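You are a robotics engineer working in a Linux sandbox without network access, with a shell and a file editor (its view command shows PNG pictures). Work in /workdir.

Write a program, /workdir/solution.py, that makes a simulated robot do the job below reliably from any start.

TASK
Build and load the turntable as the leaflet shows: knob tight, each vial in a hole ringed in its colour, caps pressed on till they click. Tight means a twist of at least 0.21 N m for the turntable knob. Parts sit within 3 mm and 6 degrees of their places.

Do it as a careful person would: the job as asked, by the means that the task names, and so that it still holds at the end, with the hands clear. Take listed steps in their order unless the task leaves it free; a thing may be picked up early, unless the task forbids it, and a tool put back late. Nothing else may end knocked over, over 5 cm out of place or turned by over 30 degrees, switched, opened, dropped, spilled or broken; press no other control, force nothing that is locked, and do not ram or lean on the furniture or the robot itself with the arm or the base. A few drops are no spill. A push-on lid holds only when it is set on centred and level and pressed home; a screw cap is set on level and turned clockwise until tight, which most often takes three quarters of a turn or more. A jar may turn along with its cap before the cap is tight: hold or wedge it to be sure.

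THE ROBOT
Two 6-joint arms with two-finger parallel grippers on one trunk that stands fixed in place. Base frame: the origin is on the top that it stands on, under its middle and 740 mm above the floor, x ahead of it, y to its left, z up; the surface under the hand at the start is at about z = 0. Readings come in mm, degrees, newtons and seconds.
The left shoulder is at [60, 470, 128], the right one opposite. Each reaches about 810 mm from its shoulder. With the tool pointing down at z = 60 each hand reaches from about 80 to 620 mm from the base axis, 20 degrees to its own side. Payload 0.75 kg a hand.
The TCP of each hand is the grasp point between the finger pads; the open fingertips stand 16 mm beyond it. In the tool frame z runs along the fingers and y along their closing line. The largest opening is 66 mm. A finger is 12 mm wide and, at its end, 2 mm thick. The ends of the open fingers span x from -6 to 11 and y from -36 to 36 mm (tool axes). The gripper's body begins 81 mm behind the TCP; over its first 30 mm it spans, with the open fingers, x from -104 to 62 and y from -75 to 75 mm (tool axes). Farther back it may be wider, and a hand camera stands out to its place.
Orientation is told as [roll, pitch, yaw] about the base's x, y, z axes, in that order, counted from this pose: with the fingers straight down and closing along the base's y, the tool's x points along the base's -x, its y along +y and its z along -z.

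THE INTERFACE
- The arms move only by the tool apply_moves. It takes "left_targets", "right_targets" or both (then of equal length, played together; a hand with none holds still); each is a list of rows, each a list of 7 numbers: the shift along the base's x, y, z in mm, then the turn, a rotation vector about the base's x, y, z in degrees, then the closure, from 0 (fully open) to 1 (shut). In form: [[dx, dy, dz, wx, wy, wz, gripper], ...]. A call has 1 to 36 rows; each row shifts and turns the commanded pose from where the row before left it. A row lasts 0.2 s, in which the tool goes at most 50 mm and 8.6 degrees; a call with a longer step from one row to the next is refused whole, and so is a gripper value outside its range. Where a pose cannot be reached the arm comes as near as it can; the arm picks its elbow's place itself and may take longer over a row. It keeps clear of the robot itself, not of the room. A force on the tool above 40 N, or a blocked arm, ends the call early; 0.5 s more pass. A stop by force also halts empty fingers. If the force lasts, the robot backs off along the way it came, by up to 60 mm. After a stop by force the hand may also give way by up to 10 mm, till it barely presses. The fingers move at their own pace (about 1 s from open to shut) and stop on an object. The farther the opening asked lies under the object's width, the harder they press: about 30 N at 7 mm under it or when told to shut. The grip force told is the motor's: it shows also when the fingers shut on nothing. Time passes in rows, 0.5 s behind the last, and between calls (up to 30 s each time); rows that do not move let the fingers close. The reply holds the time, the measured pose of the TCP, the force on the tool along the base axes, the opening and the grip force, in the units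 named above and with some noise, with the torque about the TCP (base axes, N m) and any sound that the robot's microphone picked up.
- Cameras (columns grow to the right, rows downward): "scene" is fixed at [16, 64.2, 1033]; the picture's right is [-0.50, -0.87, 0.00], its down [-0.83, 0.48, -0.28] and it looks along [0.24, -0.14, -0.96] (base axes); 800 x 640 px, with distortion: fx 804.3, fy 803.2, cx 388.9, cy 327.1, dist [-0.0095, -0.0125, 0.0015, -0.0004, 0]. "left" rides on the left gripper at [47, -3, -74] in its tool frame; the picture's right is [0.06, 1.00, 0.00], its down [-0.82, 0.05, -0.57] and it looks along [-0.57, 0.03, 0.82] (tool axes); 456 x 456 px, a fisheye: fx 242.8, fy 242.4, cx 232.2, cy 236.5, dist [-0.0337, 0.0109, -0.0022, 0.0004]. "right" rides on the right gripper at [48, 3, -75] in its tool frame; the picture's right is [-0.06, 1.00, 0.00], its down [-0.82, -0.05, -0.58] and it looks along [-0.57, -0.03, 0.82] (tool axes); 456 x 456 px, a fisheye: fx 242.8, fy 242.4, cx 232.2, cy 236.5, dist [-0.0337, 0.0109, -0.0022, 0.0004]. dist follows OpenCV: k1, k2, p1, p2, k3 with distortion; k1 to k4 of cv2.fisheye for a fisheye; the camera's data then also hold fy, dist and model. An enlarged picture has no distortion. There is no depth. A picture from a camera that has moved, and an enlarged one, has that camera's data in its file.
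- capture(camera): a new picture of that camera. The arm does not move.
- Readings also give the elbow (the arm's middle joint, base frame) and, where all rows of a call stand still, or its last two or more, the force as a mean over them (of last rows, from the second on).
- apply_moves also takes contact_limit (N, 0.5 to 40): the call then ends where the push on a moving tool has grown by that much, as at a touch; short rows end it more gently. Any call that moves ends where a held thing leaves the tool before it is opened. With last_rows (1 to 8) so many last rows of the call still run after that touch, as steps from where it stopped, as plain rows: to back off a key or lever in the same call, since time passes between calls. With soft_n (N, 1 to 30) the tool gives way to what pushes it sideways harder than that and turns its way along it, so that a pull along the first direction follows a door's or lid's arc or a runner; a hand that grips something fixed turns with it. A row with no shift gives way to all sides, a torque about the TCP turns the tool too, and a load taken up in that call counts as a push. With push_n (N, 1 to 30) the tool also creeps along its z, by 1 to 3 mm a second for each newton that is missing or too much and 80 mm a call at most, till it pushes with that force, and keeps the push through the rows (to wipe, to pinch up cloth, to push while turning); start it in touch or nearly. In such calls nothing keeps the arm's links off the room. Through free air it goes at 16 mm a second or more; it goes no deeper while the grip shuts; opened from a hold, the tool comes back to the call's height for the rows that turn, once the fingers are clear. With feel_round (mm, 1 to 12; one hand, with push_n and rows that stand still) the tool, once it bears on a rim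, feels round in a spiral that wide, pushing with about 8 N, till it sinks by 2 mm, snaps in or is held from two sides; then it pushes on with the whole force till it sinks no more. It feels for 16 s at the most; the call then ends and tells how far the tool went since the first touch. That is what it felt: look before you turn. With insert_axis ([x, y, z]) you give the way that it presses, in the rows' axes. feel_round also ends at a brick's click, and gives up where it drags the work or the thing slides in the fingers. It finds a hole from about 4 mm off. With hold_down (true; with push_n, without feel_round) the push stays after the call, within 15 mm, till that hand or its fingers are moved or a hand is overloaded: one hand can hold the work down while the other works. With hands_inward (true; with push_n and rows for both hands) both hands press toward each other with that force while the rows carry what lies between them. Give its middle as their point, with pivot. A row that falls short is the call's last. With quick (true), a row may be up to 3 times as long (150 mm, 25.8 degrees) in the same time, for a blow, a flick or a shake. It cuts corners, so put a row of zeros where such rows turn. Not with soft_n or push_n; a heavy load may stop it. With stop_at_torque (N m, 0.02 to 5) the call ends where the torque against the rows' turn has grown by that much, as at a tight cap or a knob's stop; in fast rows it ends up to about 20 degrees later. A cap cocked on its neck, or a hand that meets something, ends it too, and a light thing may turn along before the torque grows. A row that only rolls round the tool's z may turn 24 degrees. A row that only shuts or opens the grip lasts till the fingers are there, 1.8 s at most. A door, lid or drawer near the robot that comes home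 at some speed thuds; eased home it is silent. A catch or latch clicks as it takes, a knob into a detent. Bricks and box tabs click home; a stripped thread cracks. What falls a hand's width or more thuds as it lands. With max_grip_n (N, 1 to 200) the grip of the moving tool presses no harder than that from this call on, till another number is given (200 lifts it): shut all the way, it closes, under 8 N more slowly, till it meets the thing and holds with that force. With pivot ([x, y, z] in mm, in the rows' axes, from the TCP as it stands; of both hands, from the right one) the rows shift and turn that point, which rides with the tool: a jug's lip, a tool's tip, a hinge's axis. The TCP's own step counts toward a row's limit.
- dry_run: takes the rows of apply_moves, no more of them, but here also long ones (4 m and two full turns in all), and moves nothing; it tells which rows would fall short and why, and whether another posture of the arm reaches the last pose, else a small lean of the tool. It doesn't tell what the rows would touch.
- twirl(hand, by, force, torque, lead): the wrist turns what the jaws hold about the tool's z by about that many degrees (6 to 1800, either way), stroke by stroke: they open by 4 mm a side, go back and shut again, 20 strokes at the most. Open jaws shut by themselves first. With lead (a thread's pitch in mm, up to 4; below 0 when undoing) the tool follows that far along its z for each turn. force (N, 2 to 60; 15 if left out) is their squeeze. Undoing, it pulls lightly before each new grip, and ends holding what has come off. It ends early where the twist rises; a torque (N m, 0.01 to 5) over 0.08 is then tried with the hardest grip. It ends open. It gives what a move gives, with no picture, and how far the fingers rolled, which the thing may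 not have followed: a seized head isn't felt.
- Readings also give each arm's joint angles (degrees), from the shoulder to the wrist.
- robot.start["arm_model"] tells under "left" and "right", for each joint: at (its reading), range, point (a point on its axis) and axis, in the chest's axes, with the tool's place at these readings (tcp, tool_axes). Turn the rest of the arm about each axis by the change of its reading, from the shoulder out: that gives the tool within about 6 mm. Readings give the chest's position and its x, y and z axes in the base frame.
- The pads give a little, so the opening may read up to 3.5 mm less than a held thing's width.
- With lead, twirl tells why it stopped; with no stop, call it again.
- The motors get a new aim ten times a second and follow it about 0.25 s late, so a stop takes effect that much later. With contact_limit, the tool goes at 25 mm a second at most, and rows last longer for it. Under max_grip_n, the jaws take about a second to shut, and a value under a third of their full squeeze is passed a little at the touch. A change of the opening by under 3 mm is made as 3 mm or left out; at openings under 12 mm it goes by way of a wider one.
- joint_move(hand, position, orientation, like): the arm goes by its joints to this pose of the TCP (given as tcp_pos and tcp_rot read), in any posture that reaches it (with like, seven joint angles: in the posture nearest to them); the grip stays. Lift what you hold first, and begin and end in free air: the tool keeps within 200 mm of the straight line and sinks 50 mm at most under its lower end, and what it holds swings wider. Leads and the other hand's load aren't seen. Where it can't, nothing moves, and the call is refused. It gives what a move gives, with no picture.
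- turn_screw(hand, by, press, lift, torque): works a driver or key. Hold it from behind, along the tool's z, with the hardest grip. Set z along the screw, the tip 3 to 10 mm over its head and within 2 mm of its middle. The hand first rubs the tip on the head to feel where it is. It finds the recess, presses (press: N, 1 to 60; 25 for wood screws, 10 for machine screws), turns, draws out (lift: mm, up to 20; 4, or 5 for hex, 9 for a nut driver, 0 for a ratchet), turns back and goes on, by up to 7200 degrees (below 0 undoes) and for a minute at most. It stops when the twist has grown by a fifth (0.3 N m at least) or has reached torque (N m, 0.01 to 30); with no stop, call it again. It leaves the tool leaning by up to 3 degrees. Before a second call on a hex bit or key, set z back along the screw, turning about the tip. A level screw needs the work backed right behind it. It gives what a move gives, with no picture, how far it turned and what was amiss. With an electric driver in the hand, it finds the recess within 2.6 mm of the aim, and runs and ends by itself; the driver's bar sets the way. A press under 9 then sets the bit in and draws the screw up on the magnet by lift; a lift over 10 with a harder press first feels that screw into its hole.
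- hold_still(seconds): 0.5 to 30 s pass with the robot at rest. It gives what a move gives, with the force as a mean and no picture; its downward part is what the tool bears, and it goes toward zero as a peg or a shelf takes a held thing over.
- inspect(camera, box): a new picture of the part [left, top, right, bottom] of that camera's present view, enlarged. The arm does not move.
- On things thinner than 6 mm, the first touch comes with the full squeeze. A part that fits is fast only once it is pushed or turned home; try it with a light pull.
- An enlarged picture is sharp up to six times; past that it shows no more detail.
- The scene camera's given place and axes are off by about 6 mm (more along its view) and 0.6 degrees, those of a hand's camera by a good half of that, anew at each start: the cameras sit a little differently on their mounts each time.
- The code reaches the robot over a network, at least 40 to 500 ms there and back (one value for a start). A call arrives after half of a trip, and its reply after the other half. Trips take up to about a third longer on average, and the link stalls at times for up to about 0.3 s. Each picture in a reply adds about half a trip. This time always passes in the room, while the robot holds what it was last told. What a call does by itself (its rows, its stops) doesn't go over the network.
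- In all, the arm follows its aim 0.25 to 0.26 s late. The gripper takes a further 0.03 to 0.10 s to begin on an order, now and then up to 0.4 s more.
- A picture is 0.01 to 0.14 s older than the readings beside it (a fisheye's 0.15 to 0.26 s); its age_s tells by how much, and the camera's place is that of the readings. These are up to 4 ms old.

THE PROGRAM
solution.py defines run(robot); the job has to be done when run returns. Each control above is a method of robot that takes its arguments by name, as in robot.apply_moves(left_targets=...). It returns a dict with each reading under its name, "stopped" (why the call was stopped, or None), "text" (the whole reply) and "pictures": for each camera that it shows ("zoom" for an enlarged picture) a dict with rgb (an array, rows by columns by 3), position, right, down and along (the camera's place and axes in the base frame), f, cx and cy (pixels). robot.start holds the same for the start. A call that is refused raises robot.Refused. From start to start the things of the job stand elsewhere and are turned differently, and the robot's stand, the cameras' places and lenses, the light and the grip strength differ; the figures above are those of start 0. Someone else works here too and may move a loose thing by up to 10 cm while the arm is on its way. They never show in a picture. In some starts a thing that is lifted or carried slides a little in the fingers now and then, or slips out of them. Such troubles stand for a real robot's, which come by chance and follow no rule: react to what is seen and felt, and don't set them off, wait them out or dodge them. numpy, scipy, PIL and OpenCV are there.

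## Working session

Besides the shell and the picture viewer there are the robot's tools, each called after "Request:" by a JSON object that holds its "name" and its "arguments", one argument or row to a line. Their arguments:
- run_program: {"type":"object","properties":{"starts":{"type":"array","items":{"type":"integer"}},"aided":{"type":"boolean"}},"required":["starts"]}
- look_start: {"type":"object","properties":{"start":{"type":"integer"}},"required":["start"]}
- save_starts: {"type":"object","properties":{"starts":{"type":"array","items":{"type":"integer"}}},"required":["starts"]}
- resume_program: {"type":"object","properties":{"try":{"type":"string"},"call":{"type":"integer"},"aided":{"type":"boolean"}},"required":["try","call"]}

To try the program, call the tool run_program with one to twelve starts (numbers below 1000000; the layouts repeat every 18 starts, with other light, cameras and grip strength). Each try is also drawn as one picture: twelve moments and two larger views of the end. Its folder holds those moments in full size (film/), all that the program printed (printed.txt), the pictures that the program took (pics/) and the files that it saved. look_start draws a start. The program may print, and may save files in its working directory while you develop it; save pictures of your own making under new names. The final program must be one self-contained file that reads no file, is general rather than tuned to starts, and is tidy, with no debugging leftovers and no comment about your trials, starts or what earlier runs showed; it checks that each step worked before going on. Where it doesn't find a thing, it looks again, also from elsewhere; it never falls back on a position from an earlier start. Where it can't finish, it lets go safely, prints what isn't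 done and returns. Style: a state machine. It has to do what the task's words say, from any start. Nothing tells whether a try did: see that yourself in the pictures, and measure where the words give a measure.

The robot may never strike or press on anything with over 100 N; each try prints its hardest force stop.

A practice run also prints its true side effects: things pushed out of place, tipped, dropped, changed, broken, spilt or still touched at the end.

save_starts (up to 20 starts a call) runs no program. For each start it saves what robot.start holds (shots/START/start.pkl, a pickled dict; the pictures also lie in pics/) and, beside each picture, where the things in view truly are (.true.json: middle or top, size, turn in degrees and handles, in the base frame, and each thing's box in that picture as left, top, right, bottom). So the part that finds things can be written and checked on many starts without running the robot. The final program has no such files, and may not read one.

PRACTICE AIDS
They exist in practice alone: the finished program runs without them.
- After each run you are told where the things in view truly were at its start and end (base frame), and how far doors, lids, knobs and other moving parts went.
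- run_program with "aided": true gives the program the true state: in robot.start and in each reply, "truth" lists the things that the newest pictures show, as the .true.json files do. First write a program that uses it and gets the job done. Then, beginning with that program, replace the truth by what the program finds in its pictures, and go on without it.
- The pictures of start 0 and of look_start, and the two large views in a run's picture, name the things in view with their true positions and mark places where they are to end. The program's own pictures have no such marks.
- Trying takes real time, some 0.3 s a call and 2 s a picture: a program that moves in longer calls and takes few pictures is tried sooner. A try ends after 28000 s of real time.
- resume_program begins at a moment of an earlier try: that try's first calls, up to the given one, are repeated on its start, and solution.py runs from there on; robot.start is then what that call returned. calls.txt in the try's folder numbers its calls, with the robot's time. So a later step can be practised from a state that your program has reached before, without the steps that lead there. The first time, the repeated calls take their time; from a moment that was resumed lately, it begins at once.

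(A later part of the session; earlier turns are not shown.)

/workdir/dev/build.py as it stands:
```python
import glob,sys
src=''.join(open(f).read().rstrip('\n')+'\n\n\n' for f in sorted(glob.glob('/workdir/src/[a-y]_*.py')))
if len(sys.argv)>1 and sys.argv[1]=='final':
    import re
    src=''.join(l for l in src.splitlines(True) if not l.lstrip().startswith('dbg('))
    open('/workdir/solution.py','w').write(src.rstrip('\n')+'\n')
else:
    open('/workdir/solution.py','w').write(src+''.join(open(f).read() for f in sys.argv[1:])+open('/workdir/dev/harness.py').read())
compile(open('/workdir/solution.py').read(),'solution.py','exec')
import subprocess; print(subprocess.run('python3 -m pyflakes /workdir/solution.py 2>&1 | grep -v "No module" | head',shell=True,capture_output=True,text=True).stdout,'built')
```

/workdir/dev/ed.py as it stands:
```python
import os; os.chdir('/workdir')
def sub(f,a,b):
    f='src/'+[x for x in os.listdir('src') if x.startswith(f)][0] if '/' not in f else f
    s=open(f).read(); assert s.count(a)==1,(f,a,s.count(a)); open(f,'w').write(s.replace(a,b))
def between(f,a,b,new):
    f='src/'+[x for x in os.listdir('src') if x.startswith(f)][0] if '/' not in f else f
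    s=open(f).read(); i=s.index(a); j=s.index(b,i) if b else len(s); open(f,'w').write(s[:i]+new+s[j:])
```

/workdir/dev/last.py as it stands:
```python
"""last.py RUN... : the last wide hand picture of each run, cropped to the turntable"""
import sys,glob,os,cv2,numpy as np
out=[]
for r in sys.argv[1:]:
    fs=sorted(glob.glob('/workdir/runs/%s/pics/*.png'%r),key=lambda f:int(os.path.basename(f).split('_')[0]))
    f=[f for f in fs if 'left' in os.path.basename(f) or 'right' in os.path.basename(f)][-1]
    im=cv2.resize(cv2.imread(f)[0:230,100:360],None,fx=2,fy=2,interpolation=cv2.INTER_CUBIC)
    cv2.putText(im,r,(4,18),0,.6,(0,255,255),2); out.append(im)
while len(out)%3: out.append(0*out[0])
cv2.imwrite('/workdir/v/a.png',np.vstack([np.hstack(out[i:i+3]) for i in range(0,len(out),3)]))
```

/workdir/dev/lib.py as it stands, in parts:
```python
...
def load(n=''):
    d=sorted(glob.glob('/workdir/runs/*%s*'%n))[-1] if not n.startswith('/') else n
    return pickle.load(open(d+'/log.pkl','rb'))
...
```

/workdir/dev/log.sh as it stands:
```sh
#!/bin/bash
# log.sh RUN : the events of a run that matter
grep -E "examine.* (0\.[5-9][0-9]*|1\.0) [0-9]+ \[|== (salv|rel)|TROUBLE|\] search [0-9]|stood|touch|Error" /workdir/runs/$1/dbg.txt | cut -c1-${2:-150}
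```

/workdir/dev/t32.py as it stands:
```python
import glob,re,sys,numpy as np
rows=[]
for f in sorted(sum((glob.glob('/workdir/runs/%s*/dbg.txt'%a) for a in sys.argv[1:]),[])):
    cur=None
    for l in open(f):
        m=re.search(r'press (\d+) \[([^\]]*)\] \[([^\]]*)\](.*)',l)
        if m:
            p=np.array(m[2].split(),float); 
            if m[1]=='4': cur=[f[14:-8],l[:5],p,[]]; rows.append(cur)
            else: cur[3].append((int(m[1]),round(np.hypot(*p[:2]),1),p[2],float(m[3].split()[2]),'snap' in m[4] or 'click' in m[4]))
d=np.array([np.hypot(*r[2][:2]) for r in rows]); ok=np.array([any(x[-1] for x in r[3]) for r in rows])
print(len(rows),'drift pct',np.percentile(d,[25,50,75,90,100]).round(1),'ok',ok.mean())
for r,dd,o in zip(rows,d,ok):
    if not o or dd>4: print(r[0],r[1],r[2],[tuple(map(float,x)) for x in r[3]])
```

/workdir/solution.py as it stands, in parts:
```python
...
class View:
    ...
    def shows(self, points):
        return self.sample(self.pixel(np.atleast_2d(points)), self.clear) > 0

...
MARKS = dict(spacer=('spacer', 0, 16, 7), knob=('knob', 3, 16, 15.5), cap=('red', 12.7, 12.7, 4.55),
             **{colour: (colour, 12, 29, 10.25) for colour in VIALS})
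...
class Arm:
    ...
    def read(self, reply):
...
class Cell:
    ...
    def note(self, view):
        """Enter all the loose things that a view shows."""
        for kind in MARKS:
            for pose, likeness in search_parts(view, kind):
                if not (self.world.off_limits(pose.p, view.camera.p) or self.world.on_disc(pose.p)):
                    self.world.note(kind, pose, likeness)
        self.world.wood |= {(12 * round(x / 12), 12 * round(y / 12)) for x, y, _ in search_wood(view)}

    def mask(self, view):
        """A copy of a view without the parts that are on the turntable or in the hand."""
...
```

Request:
{"name": "run_program", "arguments": {
  "starts": [26,29,31,32,33,34,35]
}}

```text
start 26: the program ran to its end; ended at 1635 s after 804 calls; force stops 0; side effects: none; picture: runs/036_start26/film.png
truly, at the start (base frame, mm): turntable base middle [350.0, -49.0, 35.0], turned -91.0 degrees; brass spacer middle [301.0, -243.0, 8.0], turned -44.0 degrees; brass spacer middle [388.0, 60.0, 8.0], turned -51.0 degrees; brass spacer middle [411.0, 104.0, 8.0], turned -122.0 degrees; hole plate middle [289.0, 264.0, 9.0], turned -14.0 degrees; blue banded vial middle [487.0, -61.0, 23.0], turned -156.0 degrees; orange banded vial middle [62.0, -310.0, 23.0], turned -57.0 degrees; green banded vial middle [482.0, -203.0, 23.0], turned -92.0 degrees; orange banded vial middle [48.0, -243.0, 23.0], turned 77.0 degrees; green banded vial middle [207.0, -272.0, 23.0], turned -82.0 degrees; blue banded vial middle [215.0, 76.0, 23.0], turned -56.0 degrees; turntable knob middle [130.0, 91.0, 8.0], turned 80.0 degrees; snap cap middle [285.0, -178.0, 6.0], turned -51.0 degrees; snap cap middle [303.0, -423.0, 6.0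], turned -87.0 degrees; snap cap middle [112.0, -86.0, 6.0], turned 58.0 degrees; snap cap middle [463.0, 83.0, 6.0], turned -137.0 degrees
truly, at the end (base frame, mm): turntable base middle [350.0, -49.0, 35.0], turned -92.0 degrees; hole plate middle [350.0, -50.0, 49.0], turned -92.0 degrees; blue banded vial middle [395.0, -7.0, 47.0], turned -171.0 degrees; orange banded vial middle [393.0, -95.0, 47.0], turned -80.0 degrees; green banded vial middle [412.0, -52.0, 47.0], turned -121.0 degrees; orange banded vial middle [305.0, -93.0, 47.0], turned 60.0 degrees; green banded vial middle [349.0, -113.0, 47.0], turned -74.0 degrees; blue banded vial middle [289.0, -48.0, 47.0], turned -73.0 degrees; turntable knob middle [350.0, -49.0, 66.0], turned 29.0 degrees; snap cap middle [289.0, -48.0, 67.0], turned -51.0 degrees; snap cap middle [412.0, -52.0, 67.0], turned -45.0 degrees; snap cap middle [395.0, -7.0, 68.0], turned 56.0 degrees; snap cap middle [349.0, -113.0, 67.0], turned -157.0 degrees; snap cap middle [393.0, -95.0, 68.0], turned -76.0 degrees; snap cap middle [305.0, -93.0, 67.0], turned 116.0 degrees; gas inlet tube middle [371.0, 470.0, 54.0], turned -90.0 degrees
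fetch: the cap is not where it was
place: the right arm was stopped on its way
fetch: the cap is not where it was
fetch: the cap is not where it was
fetch: the cap is not where it was
The turntable is built and loaded.
calls 804 real 727

start 29: the program ran to its end; ended at 1506 s after 644 calls; force stops 0; side effects: none; picture: runs/036_start29/film.png
truly, at the start (base frame, mm): turntable base middle [274.0, -37.0, 35.0], turned 7.0 degrees; brass spacer middle [95.0, -52.0, 8.0], turned -152.0 degrees; brass spacer middle [416.0, -21.0, 8.0], turned 121.0 degrees; brass spacer middle [96.0, 305.0, 8.0], turned 142.0 degrees; hole plate middle [366.0, 192.0, 9.0], turned -59.0 degrees; blue banded vial middle [416.0, -142.0, 23.0], turned -85.0 degrees; orange banded vial middle [188.0, -335.0, 23.0], turned 62.0 degrees; green banded vial middle [554.0, -229.0, 23.0], turned -1.0 degrees; orange banded vial middle [269.0, -301.0, 23.0], turned 24.0 degrees; green banded vial middle [112.0, -108.0, 23.0], turned -104.0 degrees; blue banded vial middle [330.0, -375.0, 23.0], turned 28.0 degrees; turntable knob middle [123.0, 42.0, 8.0], turned -136.0 degrees; snap cap middle [563.0, -343.0, 6.0], turned 11.0 degrees; snap cap middle [277.0, -227.0, 6.0], turned -44.0 degrees; snap cap middle [457.0, -14.0, 6.0], turned 88.0 degrees; snap cap middle [320.0, -256.0, 6.0], turned -179.0 degrees
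truly, at the end (base frame, mm): turntable base middle [278.0, -41.0, 35.0], turned 3.0 degrees; hole plate middle [278.0, -41.0, 49.0], turned 3.0 degrees; blue banded vial middle [281.0, -103.0, 47.0], turned -67.0 degrees; orange banded vial middle [320.0, 5.0, 47.0], turned 66.0 degrees; green banded vial middle [274.0, 20.0, 47.0], turned 50.0 degrees; orange banded vial middle [324.0, -82.0, 47.0], turned 42.0 degrees; green banded vial middle [340.0, -38.0, 47.0], turned -131.0 degrees; blue banded vial middle [232.0, 1.0, 47.0], turned 62.0 degrees; turntable knob middle [278.0, -41.0, 66.0], turned 176.0 degrees; snap cap middle [232.0, 1.0, 67.0], turned 64.0 degrees; snap cap middle [324.0, -83.0, 68.0], turned -75.0 degrees; snap cap middle [340.0, -38.0, 67.0], turned 65.0 degrees; snap cap middle [320.0, 5.0, 67.0], turned -135.0 degrees; snap cap middle [281.0, -103.0, 67.0], turned -27.0 degrees; snap cap middle [274.0, 20.0, 67.0], turned 26.0 degrees; gas inlet tube middle [371.0, 470.0, 54.0], turned -90.0 degrees
fetch: the cap is not where it was
The turntable is built and loaded.
calls 644 real 629

start 31: the program ran to its end; ended at 1214 s after 659 calls; force stops 0; side effects: none; picture: runs/036_start31/film.png
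truly, at the start (base frame, mm): turntable base middle [288.0, -28.0, 35.0], turned -17.0 degrees; brass spacer middle [135.0, -19.0, 8.0], turned 109.0 degrees; brass spacer middle [428.0, -2.0, 8.0], turned -146.0 degrees; brass spacer middle [148.0, -95.0, 8.0], turned -46.0 degrees; hole plate middle [238.0, 296.0, 9.0], turned -118.0 degrees; blue banded vial middle [157.0, -161.0, 23.0], turned -45.0 degrees; orange banded vial middle [194.0, -404.0, 23.0], turned -100.0 degrees; green banded vial middle [443.0, -138.0, 23.0], turned 129.0 degrees; orange banded vial middle [200.0, -360.0, 23.0], turned -140.0 degrees; green banded vial middle [441.0, -216.0, 23.0], turned 76.0 degrees; blue banded vial middle [199.0, -228.0, 23.0], turned -67.0 degrees; turntable knob middle [201.0, 145.0, 8.0], turned -65.0 degrees; snap cap middle [250.0, 106.0, 6.0], turned 98.0 degrees; snap cap middle [404.0, -367.0, 6.0], turned 81.0 degrees; snap cap middle [249.0, -326.0, 6.0], turned -150.0 degrees; snap cap middle [-18.0, -255.0, 6.0], turned -94.0 degrees
truly, at the end (base frame, mm): turntable base middle [288.0, -29.0, 35.0], turned -17.0 degrees; brass spacer middle [254.0, -30.0, 32.0], turned 45.0 degrees; hole plate middle [289.0, -29.0, 49.0], turned -17.0 degrees; blue banded vial middle [270.0, -88.0, 47.0], turned -62.0 degrees; orange banded vial middle [344.0, 0.0, 47.0], turned 2.0 degrees; green banded vial middle [348.0, -47.0, 47.0], turned 126.0 degrees; orange banded vial middle [318.0, -83.0, 47.0], turned -129.0 degrees; green banded vial middle [306.0, 30.0, 47.0], turned 103.0 degrees; blue banded vial middle [261.0, 26.0, 47.0], turned -40.0 degrees; turntable knob middle [288.0, -29.0, 66.0], turned -86.0 degrees; snap cap middle [270.0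, -88.0, 68.0], turned 97.0 degrees; snap cap middle [344.0, 0.0, 67.0], turned -177.0 degrees; snap cap middle [306.0, 30.0, 67.0], turned -156.0 degrees; snap cap middle [261.0, 26.0, 67.0], turned -125.0 degrees; snap cap middle [348.0, -48.0, 68.0], turned 126.0 degrees; snap cap middle [318.0, -83.0, 67.0], turned -10.0 degrees
fetch: the cap is not where it was
The turntable is built and loaded.
calls 659 real 539

start 32: the program ran to its end; ended at 1226 s after 641 calls; force stops 0; side effects: none; picture: runs/036_start32/film.png
truly, at the start (base frame, mm): turntable base middle [281.0, 36.0, 35.0], turned -100.0 degrees; brass spacer middle [114.0, 142.0, 8.0], turned 61.0 degrees; brass spacer middle [218.0, 168.0, 8.0], turned -156.0 degrees; brass spacer middle [406.0, 108.0, 8.0], turned 89.0 degrees; hole plate middle [249.0, 293.0, 9.0], turned 98.0 degrees; blue banded vial middle [321.0, -85.0, 23.0], turned -1.0 degrees; orange banded vial middle [261.0, -232.0, 23.0], turned 169.0 degrees; green banded vial middle [209.0, -191.0, 23.0], turned -105.0 degrees; orange banded vial middle [464.0, -319.0, 23.0], turned -80.0 degrees; green banded vial middle [70.0, -211.0, 23.0], turned -169.0 degrees; blue banded vial middle [108.0, -147.0, 23.0], turned -140.0 degrees; turntable knob middle [131.0, 61.0, 8.0], turned 51.0 degrees; snap cap middle [422.0, 156.0, 6.0], turned -94.0 degrees; snap cap middle [262.0, -189.0, 6.0], turned -167.0 degrees; snap cap middle [284.0, -288.0, 6.0], turned 70.0 degrees; snap cap middle [451.0, -265.0, 6.0], turned -20.0 degrees
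truly, at the end (base frame, mm): turntable base middle [281.0, 36.0, 35.0], turned -100.0 degrees; brass spacer middle [275.0, 69.0, 32.0], turned 51.0 degrees; hole plate middle [281.0, 36.0, 49.0], turned -101.0 degrees; blue banded vial middle [220.0, 47.0, 47.0], turned 19.0 degrees; orange banded vial middle [230.0, 1.0, 47.0], turned -171.0 degrees; green banded vial middle [269.0, -24.0, 47.0], turned -101.0 degrees; orange banded vial middle [316.0, -16.0, 47.0], turned -31.0 degrees; green banded vial middle [342.0, 25.0, 47.0], turned 92.0 degrees; blue banded vial middle [333.0, 71.0, 47.0], turned -138.0 degrees; turntable knob middle [281.0, 36.0, 66.0], turned 51.0 degrees; snap cap middle [316.0, -16.0, 68.0], turned -134.0 degrees; snap cap middle [230.0, 1.0, 67.0], turned -161.0 degrees; snap cap middle [333.0, 71.0, 67.0], turned 119.0 degrees; snap cap middle [342.0, 26.0, 68.0], turned -46.0 degrees; snap cap middle [269.0, -24.0, 67.0], turned 41.0 degrees; snap cap middle [220.0, 47.0, 67.0], turned -153.0 degrees
The turntable is built and loaded.
calls 641 real 536

start 33: the program ran to its end; ended at 1309 s after 632 calls; force stops 0; side effects: none; picture: runs/036_start33/film.png
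truly, at the start (base frame, mm): turntable base middle [316.0, -166.0, 35.0], turned 178.0 degrees; brass spacer middle [50.0, -119.0, 8.0], turned 76.0 degrees; brass spacer middle [137.0, 56.0, 8.0], turned -8.0 degrees; brass spacer middle [112.0, 213.0, 8.0], turned -125.0 degrees; hole plate middle [344.0, 53.0, 9.0], turned -21.0 degrees; blue banded vial middle [466.0, -365.0, 23.0], turned 23.0 degrees; orange banded vial middle [445.0, -461.0, 23.0], turned -14.0 degrees; green banded vial middle [93.0, -283.0, 23.0], turned -111.0 degrees; orange banded vial middle [205.0, -408.0, 23.0], turned -104.0 degrees; green banded vial middle [158.0, -50.0, 23.0], turned -24.0 degrees; blue banded vial middle [219.0, -479.0, 23.0], turned 43.0 degrees; turntable knob middle [174.0, -149.0, 8.0], turned -135.0 degrees; snap cap middle [182.0, 42.0, 6.0], turned -95.0 degrees; snap cap middle [129.0, -229.0, 6.0], turned 114.0 degrees; snap cap middle [265.0, -409.0, 6.0], turned 3.0 degrees; snap cap middle [515.0, -369.0, 6.0], turned -75.0 degrees
truly, at the end (base frame, mm): turntable base middle [316.0, -167.0, 35.0], turned 177.0 degrees; brass spacer middle [285.0, -153.0, 32.0], turned -40.0 degrees; brass spacer middle [349.0, -158.0, 32.0], turned -54.0 degrees; hole plate middle [316.0, -168.0, 49.0], turned 177.0 degrees; blue banded vial middle [319.0, -106.0, 47.0], turned 65.0 degrees; orange banded vial middle [270.0, -210.0, 47.0], turned 106.0 degrees; green banded vial middle [312.0, -230.0, 47.0], turned -132.0 degrees; orange banded vial middle [274.0, -121.0, 47.0], turned -93.0 degrees; green banded vial middle [254.0, -164.0, 47.0], turned -44.0 degrees; blue banded vial middle [357.0, -214.0, 47.0], turned 85.0 degrees; turntable knob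 middle [316.0, -167.0, 66.0], turned -175.0 degrees; snap cap middle [319.0, -106.0, 68.0], turned -114.0 degrees; snap cap middle [274.0, -121.0, 67.0], turned 93.0 degrees; snap cap middle [270.0, -210.0, 67.0], turned 44.0 degrees; snap cap middle [312.0, -230.0, 67.0], turned -64.0 degrees; snap cap middle [357.0, -214.0, 68.0], turned 73.0 degrees
The turntable is built and loaded.
calls 632 real 571

start 34: the program ran to its end; ended at 1232 s after 670 calls; force stops 0; side effects: none; picture: runs/036_start34/film.png
truly, at the start (base frame, mm): turntable base middle [305.0, -109.0, 35.0], turned -90.0 degrees; brass spacer middle [414.0, -154.0, 8.0], turned -26.0 degrees; brass spacer middle [79.0, 109.0, 8.0], turned 109.0 degrees; brass spacer middle [453.0, 37.0, 8.0], turned -113.0 degrees; hole plate middle [357.0, 221.0, 9.0], turned -52.0 degrees; blue banded vial middle [479.0, -455.0, 23.0], turned 178.0 degrees; orange banded vial middle [494.0, -242.0, 23.0], turned -138.0 degrees; green banded vial middle [565.0, -344.0, 23.0], turned -73.0 degrees; orange banded vial middle [180.0, -171.0, 23.0], turned 111.0 degrees; green banded vial middle [316.0, -283.0, 23.0], turned 142.0 degrees; blue banded vial middle [499.0, 15.0, 23.0], turned 22.0 degrees; turntable knob middle [177.0, 76.0, 8.0], turned 141.0 degrees; snap cap middle [406.0, -442.0, 6.0], turned 119.0 degrees; snap cap middle [209.0, -292.0, 6.0], turned -145.0 degrees; snap cap middle [486.0, -71.0, 6.0], turned -122.0 degrees; snap cap middle [100.0, -149.0, 6.0], turned 176.0 degrees
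truly, at the end (base frame, mm): turntable base middle [309.0, -117.0, 35.0], turned -100.0 degrees; hole plate middle [309.0, -118.0, 49.0], turned -100.0 degrees; blue banded vial middle [360.0, -83.0, 47.0], turned -132.0 degrees; orange banded vial middle [345.0, -169.0, 47.0], turned -118.0 degrees; green banded vial middle [371.0, -129.0, 47.0], turned -68.0 degrees; orange banded vial middle [258.0, -154.0, 47.0], turned 102.0 degrees; green banded vial middle [298.0, -179.0, 47.0], turned 161.0 degrees; blue banded vial middle [249.0, -107.0, 47.0], turned 5.0 degrees; turntable knob middle [309.0, -117.0, 66.0], turned 98.0 degrees; snap cap middle [360.0, -83.0, 67.0], turned 169.0 degrees; snap cap middle [258.0, -154.0, 67.0], turned -140.0 degrees; snap cap middle [346.0, -169.0, 68.0], turned -117.0 degrees; snap cap middle [249.0, -107.0, 67.0], turned 168.0 degrees; snap cap middle [298.0, -179.0, 67.0], turned -75.0 degrees; snap cap middle [371.0, -129.0, 67.0], turned 12.0 degrees; vial holder middle [410.0, -305.0, 8.0], turned -90.0 degrees
fetch: the spacer is not where it was
check_knob: the knob is not in its place
The turntable is built and loaded.
calls 670 real 562

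start 35: the program ran to its end; ended at 1323 s after 618 calls; force stops 0; side effects: none; picture: runs/036_start35/film.png
truly, at the start (base frame, mm): turntable base middle [334.0, -140.0, 35.0], turned -80.0 degrees; brass spacer middle [145.0, -58.0, 8.0], turned 158.0 degrees; brass spacer middle [479.0, -48.0, 8.0], turned -24.0 degrees; brass spacer middle [184.0, -4.0, 8.0], turned -116.0 degrees; hole plate middle [305.0, 121.0, 9.0], turned -89.0 degrees; blue banded vial middle [302.0, -531.0, 23.0], turned -178.0 degrees; orange banded vial middle [261.0, -281.0, 23.0], turned -23.0 degrees; green banded vial middle [327.0, -358.0, 23.0], turned 78.0 degrees; orange banded vial middle [188.0, -265.0, 23.0], turned 63.0 degrees; green banded vial middle [189.0, -169.0, 23.0], turned -29.0 degrees; blue banded vial middle [189.0, -457.0, 23.0], turned -135.0 degrees; turntable knob middle [202.0, -81.0, 8.0], turned -143.0 degrees; snap cap middle [577.0, -397.0, 6.0], turned 115.0 degrees; snap cap middle [538.0, -483.0, 6.0], turned 77.0 degrees; snap cap middle [280.0, -406.0, 6.0], turned 81.0 degrees; snap cap middle [463.0, -480.0, 6.0], turned -122.0 degrees
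truly, at the end (base frame, mm): turntable base middle [334.0, -149.0, 35.0], turned -90.0 degrees; brass spacer middle [323.0, -182.0, 32.0], turned -20.0 degrees; hole plate middle [333.0, -150.0, 49.0], turned -90.0 degrees; blue banded vial middle [377.0, -106.0, 47.0], turned -103.0 degrees; orange banded vial middle [290.0, -194.0, 47.0], turned -37.0 degrees; green banded vial middle [395.0, -150.0, 47.0], turned 94.0 degrees; orange banded vial middle [377.0, -193.0, 47.0], turned 49.0 degrees; green banded vial middle [334.0, -212.0, 47.0], turned -31.0 degrees; blue banded vial middle [271.0, -150.0, 47.0], turned -74.0 degrees; turntable knob middle [334.0, -149.0, 66.0], turned 168.0 degrees; snap cap middle [377.0, -194.0, 68.0], turned 147.0 degrees; snap cap middle [377.0, -106.0, 68.0], turned 127.0 degrees; snap cap middle [334.0, -212.0, 67.0], turned 113.0 degrees; snap cap middle [395.0, -150.0, 67.0], turned -76.0 degrees; snap cap middle [271.0, -150.0, 67.0], turned -64.0 degrees; snap cap middle [290.0, -194.0, 67.0], turned -146.0 degrees
The turntable is built and loaded.
calls 618 real 570
```

```bash
cd /workdir; python3 dev/t32.py 036 | head -20; for s in 26 29 31 34; do echo == $s; dev/log.sh 036_start$s; done; for s in 34 35 29; do echo "-- $s"; grep -E "twist|stroke|TROUBLE the knob" runs/036_start$s/dbg.txt | tail -12 | cut -c1-130; done; python3 dev/last.py 036_start33 036_start26 036_start34
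```

```text
42 drift pct [0.9 1.5 1.9 2.1 2.8] ok 0.7142857142857143
036_start26 [556] [-0.2 -0.6  0.3] [(17.0, 0.4, -0.2, 18.2, 0.0)]
036_start26 [781] [ 0.3 -2.4  4. ] [(17.0, 3.1, 0.3, 17.9, 0.0)]
036_start29 [476] [-2.2  0.2  0.8] [(17.0, 2.3, 0.3, 18.9, 0.0)]
036_start31 [452] [-0.9  1.3  0.5] [(17.0, 0.4, -0.8, 17.6, 0.0)]
036_start31 [526] [-1.8 -0.5 -0.4] [(17.0, 1.6, -0.6, 18.9, 0.0)]
036_start32 [541] [-1.5 -0.9  1.1] [(17.0, 2.4, 0.4, 18.0, 0.0)]
036_start32 [583] [-0.3 -0.8  2.3] [(17.0, 0.7, 1.4, 17.5, 0.0)]
036_start33 [444] [0.7 1.6 1.6] [(17.0, 1.9, 1.1, 20.8, 0.0)]
036_start33 [609] [-1.4  1.6  0.9] [(17.0, 2.6, 0.5, 19.8, 0.0)]
036_start34 [576] [-1.7  0.7  1.2] [(17.0, 2.9, 0.5, 20.7, 0.0)]
036_start35 [526] [0.4 1.8 1.1] [(17.0, 2.8, 1.0, 20.2, 0.0)]
036_start35 [595] [0.4 1.9 1.9] [(17.0, 3.4, 1.1, 18.1, 0.0)]
== 26
[172] examine knob [132.0  91.4   8.0] 0 0.87 92 [131.9  91.1   1.1] 0.0
[526] TROUBLE the cap is not where it was   
[610] TROUBLE the right arm was stopped on its way stopped in row 13: the held thing left the tool thud 
[612] search 0 ['cap'] [272.9 -44.0   0.0]
[617] TROUBLE the cap is not where it was   
[619] search 0 ['cap'] [476.3 -58.9   0.0]
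[638] search 1 ['cap'] [476.3 -58.9   0.0]
[657] TROUBLE the cap is not where it was   
[659] search 0 ['cap'] [ 324.9 -164.7    0.0]
[665] TROUBLE the cap is not where it was   
[667] search 0 ['cap'] [454.9  -1.3   0.0]
[684] search 1 ['cap'] [454.9  -1.3   0.0]
[722] examine cap [238.5 -67.6   9.0] 2 0.62 132 [234.9 -65.5   1.1] 0.0
[722] == salvage cap 2 -> 1 right 20.0 35.0 0.22 [234.9 -65.5   0.0]
[725] examine cap [234.9 -65.5   6.3] 2 1.0 88 [233.7 -66.7   1.0] -0.0
[737] stood [0.8 1.5 0.0] 0.17
[739] == salvage cap 1 -> 0 right 20.0 35.0 1.04 [ 205.8 -118.5    0.0]
[742] examine cap [ 205.8 -118.5   10.0] 1 0.72 76 [ 209.0 -116.1   -0.0] -44.66
[752] stood [-0.1  1.3  0.2] 0.56
== 29
[165] examine knob [117.6  43.3   8.0] 0 0.82 92 [117.2  43.0   1.0] 0.0
[414] TROUBLE the cap is not where it was   
== 31
[174] examine knob [201.9 144.7   8.0] 0 0.86 92 [203.1 145.7   0.1] -0.0
[462] TROUBLE the cap is not where it was   
[464] search 0 ['cap'] [ 248.3 -324.0    0.0]
== 34
[127] TROUBLE the spacer is not where it was   
[183] examine knob [180.3  76.0   8.0] 0 0.83 92 [179.9  75.9   0.9] -0.0
[246] TROUBLE the knob is not in its place   
-- 34
[241] stroke 0.05 30.9 [-5.8  8.6 25.5] 
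[246] TROUBLE the knob is not in its place   
[259] stroke 0.03 30.6 [ 0.7 -0.7 27.0] 
[267] stroke 0.03 30.3 [-0.0 -1.4 26.4] 
[276] stroke 0.04 29.7 [ 0.1 -1.1 24.0] 
[284] stroke 0.11 30.9 [ 0.3 -1.2 24.1] 
[292] stroke -0.13 29.7 [ 0.7 -1.0 24.8] stopped in row 3: the torque grew by the amount asked
[293] twist 0.13   [ 1.0 -0.7 24.2] 29.7
[294] twist 0.20   [ 1.1 -0.7 23.9] 29.4
[295] twist 0.20   [ 1.3 -0.7 23.8] 29.4
[296] twist 0.30   [ 1.3 -0.8 23.6] 29.4
[297] twist 0.36   [ 1.4 -0.8 23.5] 29.7
-- 35
[197] stroke 0.06 30.8 [-0.8 -0.4 27.8] 
[205] stroke 0.03 30.5 [-1.6  2.8 26.7] 
[214] stroke 0.04 29.4 [-1.6  1.7 26.0] 
[225] stroke 0.04 30.8 [-1.4  3.7 24.3] 
[234] stroke 0.04 30.2 [-0.7  0.0 24.7] 
[243] stroke 0.05 30.5 [-0.8  2.0 23.8] 
[253] stroke 0.06 30.5 [-0.2  3.4 22.8] 
[265] stroke -0.16 29.7 [-1.1 -2.1 22.6] stopped in row 16: the torque grew by the amount asked
[266] twist 0.23   [-0.7 -1.9 22.4] 29.7
[267] twist 0.27   [-0.8 -1.9 22.3] 29.7
[268] twist 0.29   [-0.9 -1.8 22.3] 29.7
[269] twist 0.35   [-0.9 -1.7 22.2] 29.7
-- 29
[240] stroke 0.02 29.5 [-0.4 -0.2 23.2] 
[250] stroke 0.02 30.8 [-0.1  0.3 24.0] 
[258] stroke -0.12 29.9 [ 0.2 -0.2 23.5] stopped in row 16: the torque grew by the amount asked
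[259] twist 0.15   [ 0.3 -0.5 23.0] 29.9
[260] twist 0.14   [ 0.3 -0.6 22.7] 29.5
[261] twist 0.16   [ 0.1 -0.5 22.5] 29.5
[262] twist 0.18   [ 0.1 -0.5 22.4] 29.5
[263] twist 0.25   [ 0.2 -0.5 22.2] 29.3
[264] twist 0.27   [ 0.2 -0.5 22.1] 29.3
[265] twist 0.31   [ 0.3 -0.5 22.0] 29.3
[266] twist 0.34   [ 0.5 -0.6 22.1] 29.3
[267] twist 0.36   [ 0.7 -0.6 21.9] 29.5
```

View /workdir/v/a.png

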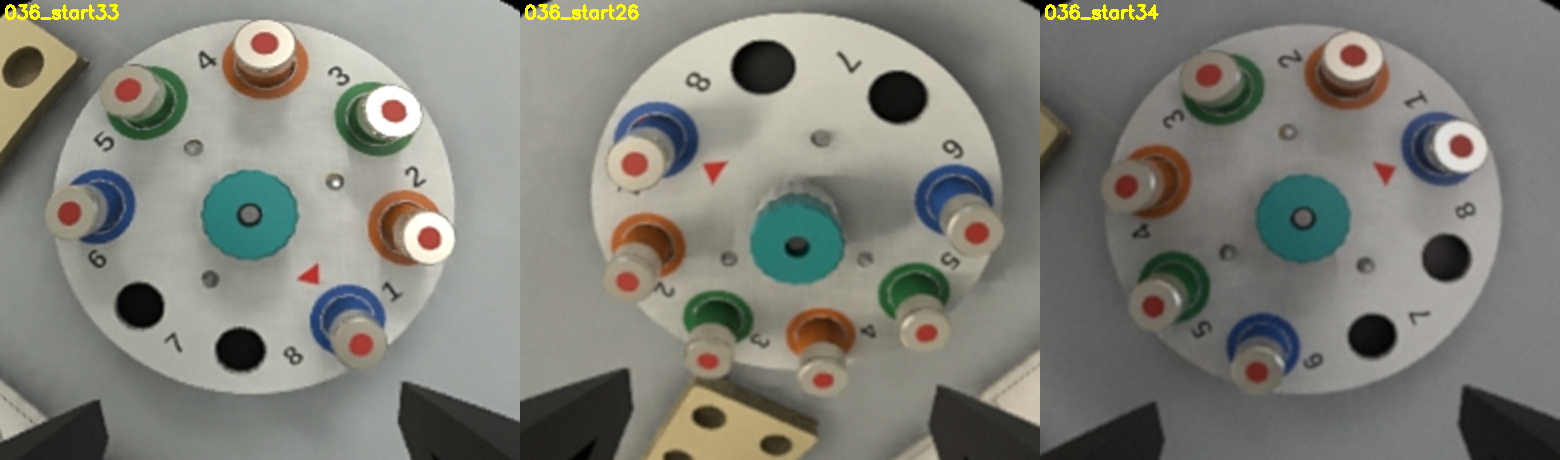

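```bash
cd /workdir; python3 - <<'E'
import pickle,re,glob
for run in ['036_start26','036_start31','036_start35']:
    s,log=pickle.load(open('runs/%s/calls.pkl'%run,'rb'))
    print(run)
    for i,(n,kw,r) in enumerate(log):
        if isinstance(r,dict) and r.get('heard'): print('  ',i+1,n,{k:v for k,v in kw.items() if 'targets' not in k and k!='insert_axis'},r['heard'],r['right_contact_force'],r['right_tcp_pos'],r['right_finger_gap'])
E
grep -E "^\[(54[5-9]|55[0-9]|56[01])\]" runs/036_start26/dbg.txt | cut -c1-150
```

```text
036_start26
   451 apply_moves {'push_n': 22} snap [-0.1, 0.5, 25.3] [289.5, -49.7, 89.7] 0.0
   484 apply_moves {'push_n': 17} snap [0.8, 0.7, 18.4] [307.3, -95.0, 89.7] 0.0
   517 apply_moves {'push_n': 17} snap [0.3, 0.3, -0.5] [239.3, -448.8, 250.7] 44.5
   550 apply_moves {} snap [-2.7, -3.8, 0.4] [396.6, -96.0, 81.3] 28.5
   595 apply_moves {'push_n': 17} snap [-0.7, -0.3, 18.2] [414.1, -53.6, 90.0] 0.0
   610 apply_moves {} thud [-0.5, 0.3, 0.0] [271.2, -52.1, 155.2] 0.0
   775 apply_moves {} snap [1.1, 0.6, 0.3] [242.3, -450.0, 252.2] 28.1
036_start31
   444 apply_moves {} snap [0.9, -0.3, -0.3] [249.5, -462.1, 250.6] 28.7
   494 apply_moves {'push_n': 17} snap [-0.6, -2.0, 20.8] [316.4, -73.8, 90.2] 0.0
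   520 apply_moves {} snap [-0.8, -1.0, 0.2] [352.2, -42.2, 79.6] 27.7
   561 apply_moves {'push_n': 17} snap [0.8, 1.6, 18.3] [344.5, 7.5, 87.6] 0.0
   602 apply_moves {'push_n': 17} snap [1.6, 2.8, 17.6] [310.0, 36.5, 87.8] 0.0
   637 apply_moves {'push_n': 17} snap [-0.3, 2.0, 17.7] [262.5, 31.9, 87.8] 0.0
036_start35
   427 apply_moves {'push_n': 17} snap [0.8, 1.6, 20.6] [270.5, -146.9, 89.2] 0.0
   462 apply_moves {'push_n': 17} snap [1.5, 1.8, 21.1] [290.7, -189.0, 89.0] 0.0
   495 apply_moves {'push_n': 17} snap [-0.8, -1.6, 21.0] [338.1, -206.6, 89.5] 0.0
   518 apply_moves {} snap [0.1, -0.4, -0.1] [381.0, -188.4, 79.6] 28.1
   561 apply_moves {'push_n': 17} snap [-0.7, -1.6, 19.3] [398.7, -143.4, 89.7] 0.0
   588 apply_moves {} snap [-0.8, -1.3, 0.0] [378.1, -102.1, 76.6] 28.1
[545] align [-1.5 -1.4] 0.45 4.16
[546] align [1.0 1.4] 0.73 3.2
[547] align [-0.2  0.2] 0.55 2.2
[548] entry [-0.5 -0.4  5.1]  [-1.5 -2.0  0.0]
[549] bear 4 [-0.7 -0.5  0.2]  [-2.9 -3.1  2.5] 
[552] turntable [ 0.1  0.1 -0.1] [ 0.1  0.0 -0.0] 0.94 135
[553] in place [-0.8 -1.1  0.1] 1.0 40
[554] align [-1.6 -1.7] 1.49 14.98
[555] align [0.5 0.2] 0.33 4.68
[556] press 4 [-0.2 -0.6  0.3] [-1.2 -2.0  2.5]  
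[557] press 17 [ 0.4  0.2 -0.2] [ 1.8  1.6 18.2]  
[561] turntable [0.0 0.1 0.3] [-0.0 -0.0  0.0] 0.96 140
```

```bash
cd /workdir; grep -E "^\[(2[0-5][0-9])\]" runs/036_start34/dbg.txt | cut -c1-150 | head -60
```

```text
[200] align [0.3 0.2] 0.36 0.59
[201] entry [ 0.9 -0.4  8.5]  [-0.9 -2.3  0.1]
[202] bear 4 [ 0.9 -0.3  8.4]  [-3.5 -4.3  8.2] 
[204] stroke 0.06 30.0 [ 0.1  0.8 25.5] 
[208] turntable [ 0.4 -1.2  0.5] [-0.0 -0.3  0.1] 0.85 193
[209] in place [ 0.2 -0.5  7.7] 0.85 80
[210] settle [ 0.5  1.6 -2.6]
[211] settle [ 0.5 -0.9  0.5]
[214] stroke 0.02 30.6 [-0.0  0.4 29.3] 
[218] turntable [ 0.4 -0.1 -0.1] [ 0.0 -0.0 -0.4] 0.84 195
[219] in place [ 0.1 -0.5  6.9] 0.81 80
[220] settle [-0.3  0.2  0.4]
[223] stroke -0.01 30.6 [ 0.4 -1.3 28.1] 
[227] turntable [-0.2 -0.3 -0.1] [-0.0 -0.0  0.0] 0.84 193
[228] in place [ 0.1 -0.5  5.9] 0.82 80
[231] stroke 0.01 29.4 [-0.0 -2.0 27.9] 
[235] turntable [-0.8 -1.0  0.4] [-0.2  0.2  0.4] 0.83 192
[236] in place [-0.1 -1.2  4.4] 0.8 80
[237] settle [ 0.4  1.0 -1.9]
[238] settle [-0.5 -0.7  0.2]
[241] stroke 0.05 30.9 [-5.8  8.6 25.5] 
[245] turntable [ 0.8 -0.4 -0.3] [ 0.0 -0.1 -1.2] 0.13 194
[246] in place [0.0 0.2 8.5] 0.08 80
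[246] TROUBLE the knob is not in its place   
[246] state recover
[248] state resume
[250] turntable [ 0.7  0.1 -1.5] [ 0.1 -0.1 -2.0] 0.18 238
[250] search turntable [ 313.1 -119.6   40.1]
[252] turntable [-0.4  0.2 -0.0] [0.2 0.1 0.1] 0.83 238
[254] turntable [-0.2  0.2  0.3] [0.1 0.1 0.1] 0.9 206
[255] in place [ 0.9 -0.5  4.6] 0.86 80
[256] settle [ 0.5 -0.2  0.8]
[259] stroke 0.03 30.6 [ 0.7 -0.7 27.0] 
```

```bash
cd /workdir; for r in 036_start26 036_start29 036_start31 035_start27 034_start20 034_start11 036_start34; do echo $r; grep -B12 "is not where it was" runs/$r/dbg.txt | grep -E "==|examine|locate|TROUBLE" | cut -c1-110; grep found runs/$r/dbg.txt; done
```

```text
036_start26
[522] == cap in hole 4 right 0.0 0.01 [114.9 -86.7  -0.0]
[526] examine cap [114.9 -86.7   6.3] 0 0.0 100 [114.9 -86.7   0.0] 0.0
[526] TROUBLE the cap is not where it was   
[600] == cap in hole 6 right 27.0 2.46 [ 19.4 -71.0  -0.0]
[603] locate cap [-0.3  0.0  0.7] 1.0 40
[610] TROUBLE the right arm was stopped on its way stopped in row 13: the held thing left the tool thud 
[614] == cap in hole 6 right 10.0 1.54 [476.3 -58.9   0.0]
[617] examine cap [476.3 -58.9   6.4] 0 0.0 100 [476.3 -58.9   0.0] 0.0
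[617] TROUBLE the cap is not where it was   
[631] examine cap [ 435.8 -330.9    9.0] 1 0.12 76 [ 443.5 -321.1    0.0] -176.21
[635] examine cap [321.1 -40.4  53.0] 1 0.18 74 [312.3 -48.0  44.1] 144.5
[636] examine cap [384.0  15.4  53.0] 1 0.2 132 [393.4  18.3  43.9] -42.66
[637] examine cap [346.6 -10.1  53.0] 2 0.12 100 [349.2 -14.5  44.0] 0.0
[638] examine cap [337.1  18.2  53.0] 1 0.3 132 [332.6  29.2  44.0] 106.78
[641] examine cap [432.1  -0.7   9.0] 1 0.07 132 [429.4   0.6  -0.0] -52.16
[650] examine cap [283.2 -61.0   9.0] 1 0.31 107 [267.8 -25.3  44.1] -2.88
[651] examine cap [275.0 -18.1   9.0] 1 0.15 132 [283.5 -28.3  -0.1] 159.38
[653] == cap in hole 6 right 10.0 0.27 [ 324.9 -164.7    0.0]
[657] examine cap [ 324.9 -164.7    6.4] 0 0.0 100 [ 324.9 -164.7    0.0] 0.0
[657] TROUBLE the cap is not where it was   
[661] == cap in hole 6 left 27.0 9.59 [454.9  -1.3   0.0]
[665] examine cap [454.9  -1.3   6.4] 0 0.0 100 [454.9  -1.3   0.0] 0.0
[665] TROUBLE the cap is not where it was   
[71] found {'spacer': 3, 'plate': 1, 'knob': 1, 'cap': 6, 'blue': 2, 'green': 2, 'orange': 2}
036_start29
[411] == cap in hole 1 right 0.0 0.0 [ 268.1 -229.1   -0.0]
[414] examine cap [ 268.1 -229.1    6.3] 0 0.0 100 [ 268.1 -229.1    0.0] 0.0
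[414] TROUBLE the cap is not where it was   
[70] found {'spacer': 3, 'plate': 1, 'knob': 1, 'cap': 7, 'blue': 2, 'green': 2, 'orange': 2}
036_start31
[458] == cap in hole 2 right 0.0 0.01 [ 248.3 -324.0   -0.0]
[462] examine cap [ 248.3 -324.0    6.3] 0 0.0 100 [ 248.3 -324.0    0.0] 0.0
[462] TROUBLE the cap is not where it was   
[71] found {'spacer': 3, 'plate': 1, 'knob': 1, 'cap': 6, 'blue': 2, 'green': 2, 'orange': 2}
035_start27
[640] == cap in hole 6 left 19.0 5.09 [324.6  15.0   0.0]
[644] examine cap [324.6  15.0   6.4] 1 0.11 74 [317.1   6.7   0.0] -59.71
[644] TROUBLE the cap is not where it was   
[649] examine cap [281.3 -24.7  53.0] 1 0.23 66 [290.0 -20.9  44.1] -76.26
[650] examine cap [213.9 -37.6  53.0] 1 0.21 76 [223.3 -43.2  44.0] -20.57
[651] examine cap [258.0  31.0  53.0] 1 0.22 132 [251.9  41.3  44.1] -90.95
[654] == cap in hole 6 left 10.0 0.26 [148.6  31.6   0.0]
[658] examine cap [148.6  31.6   6.4] 0 0.0 100 [148.6  31.6   0.0] 0.0
[658] TROUBLE the cap is not where it was   
[67] found {'spacer': 3, 'plate': 1, 'knob': 1, 'cap': 6, 'blue': 2, 'green': 2, 'orange': 2}
034_start20
[377] == vial in hole 4 left 0.0 0.34 [404.3  57.4   0.0]
[381] examine orange [404.3  57.4  22.5] 0 0.0 81 [404.3  57.4   0.0] 0.0
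[381] TROUBLE the orange is not where it was   
[79] found {'spacer': 3, 'plate': 1, 'knob': 1, 'cap': 6, 'blue': 2, 'green': 2, 'orange': 2}
034_start11
[326] == vial in hole 4 left 0.0 0.01 [348.2 105.3   0.0]
[330] examine orange [348.2 105.3  22.5] 0 0.0 80 [348.2 105.3   0.0] 0.0
[330] TROUBLE the orange is not where it was   
[71] found {'spacer': 3, 'plate': 1, 'knob': 1, 'cap': 6, 'blue': 2, 'green': 2, 'orange': 3}
036_start34
[121] == spacer 3 left 10.0 0.25 [ 79.5 109.1  -0.0]
[127] examine spacer [ 79.5 109.1   8.0] 0 0.0 88 [ 79.5 109.1   0.0] 0.0
[127] TROUBLE the spacer is not where it was   
[71] found {'spacer': 3, 'plate': 1, 'knob': 1, 'cap': 6, 'blue': 2, 'green': 2, 'orange': 2}
```

```bash
cd /workdir/dev; cat > /tmp/e.py <<'E'
from ed import *
sub('g_survey','''        """Enter all the loose things that a view shows."""
        for kind in MARKS:''','''        """Enter all the loose things that a view shows."""
        view = self.mask(view)
        for kind in MARKS:''')
E
PYTHONPATH=. python3 /tmp/e.py; cd ..; python3 dev/build.py; python3 -c "import ast;ast.parse(open('solution.py').read())"; cp solution.py /tmp/sol037.py; mkdir -p bak/src_v3; cp src/* bak/src_v3/
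```

```text
 built
```

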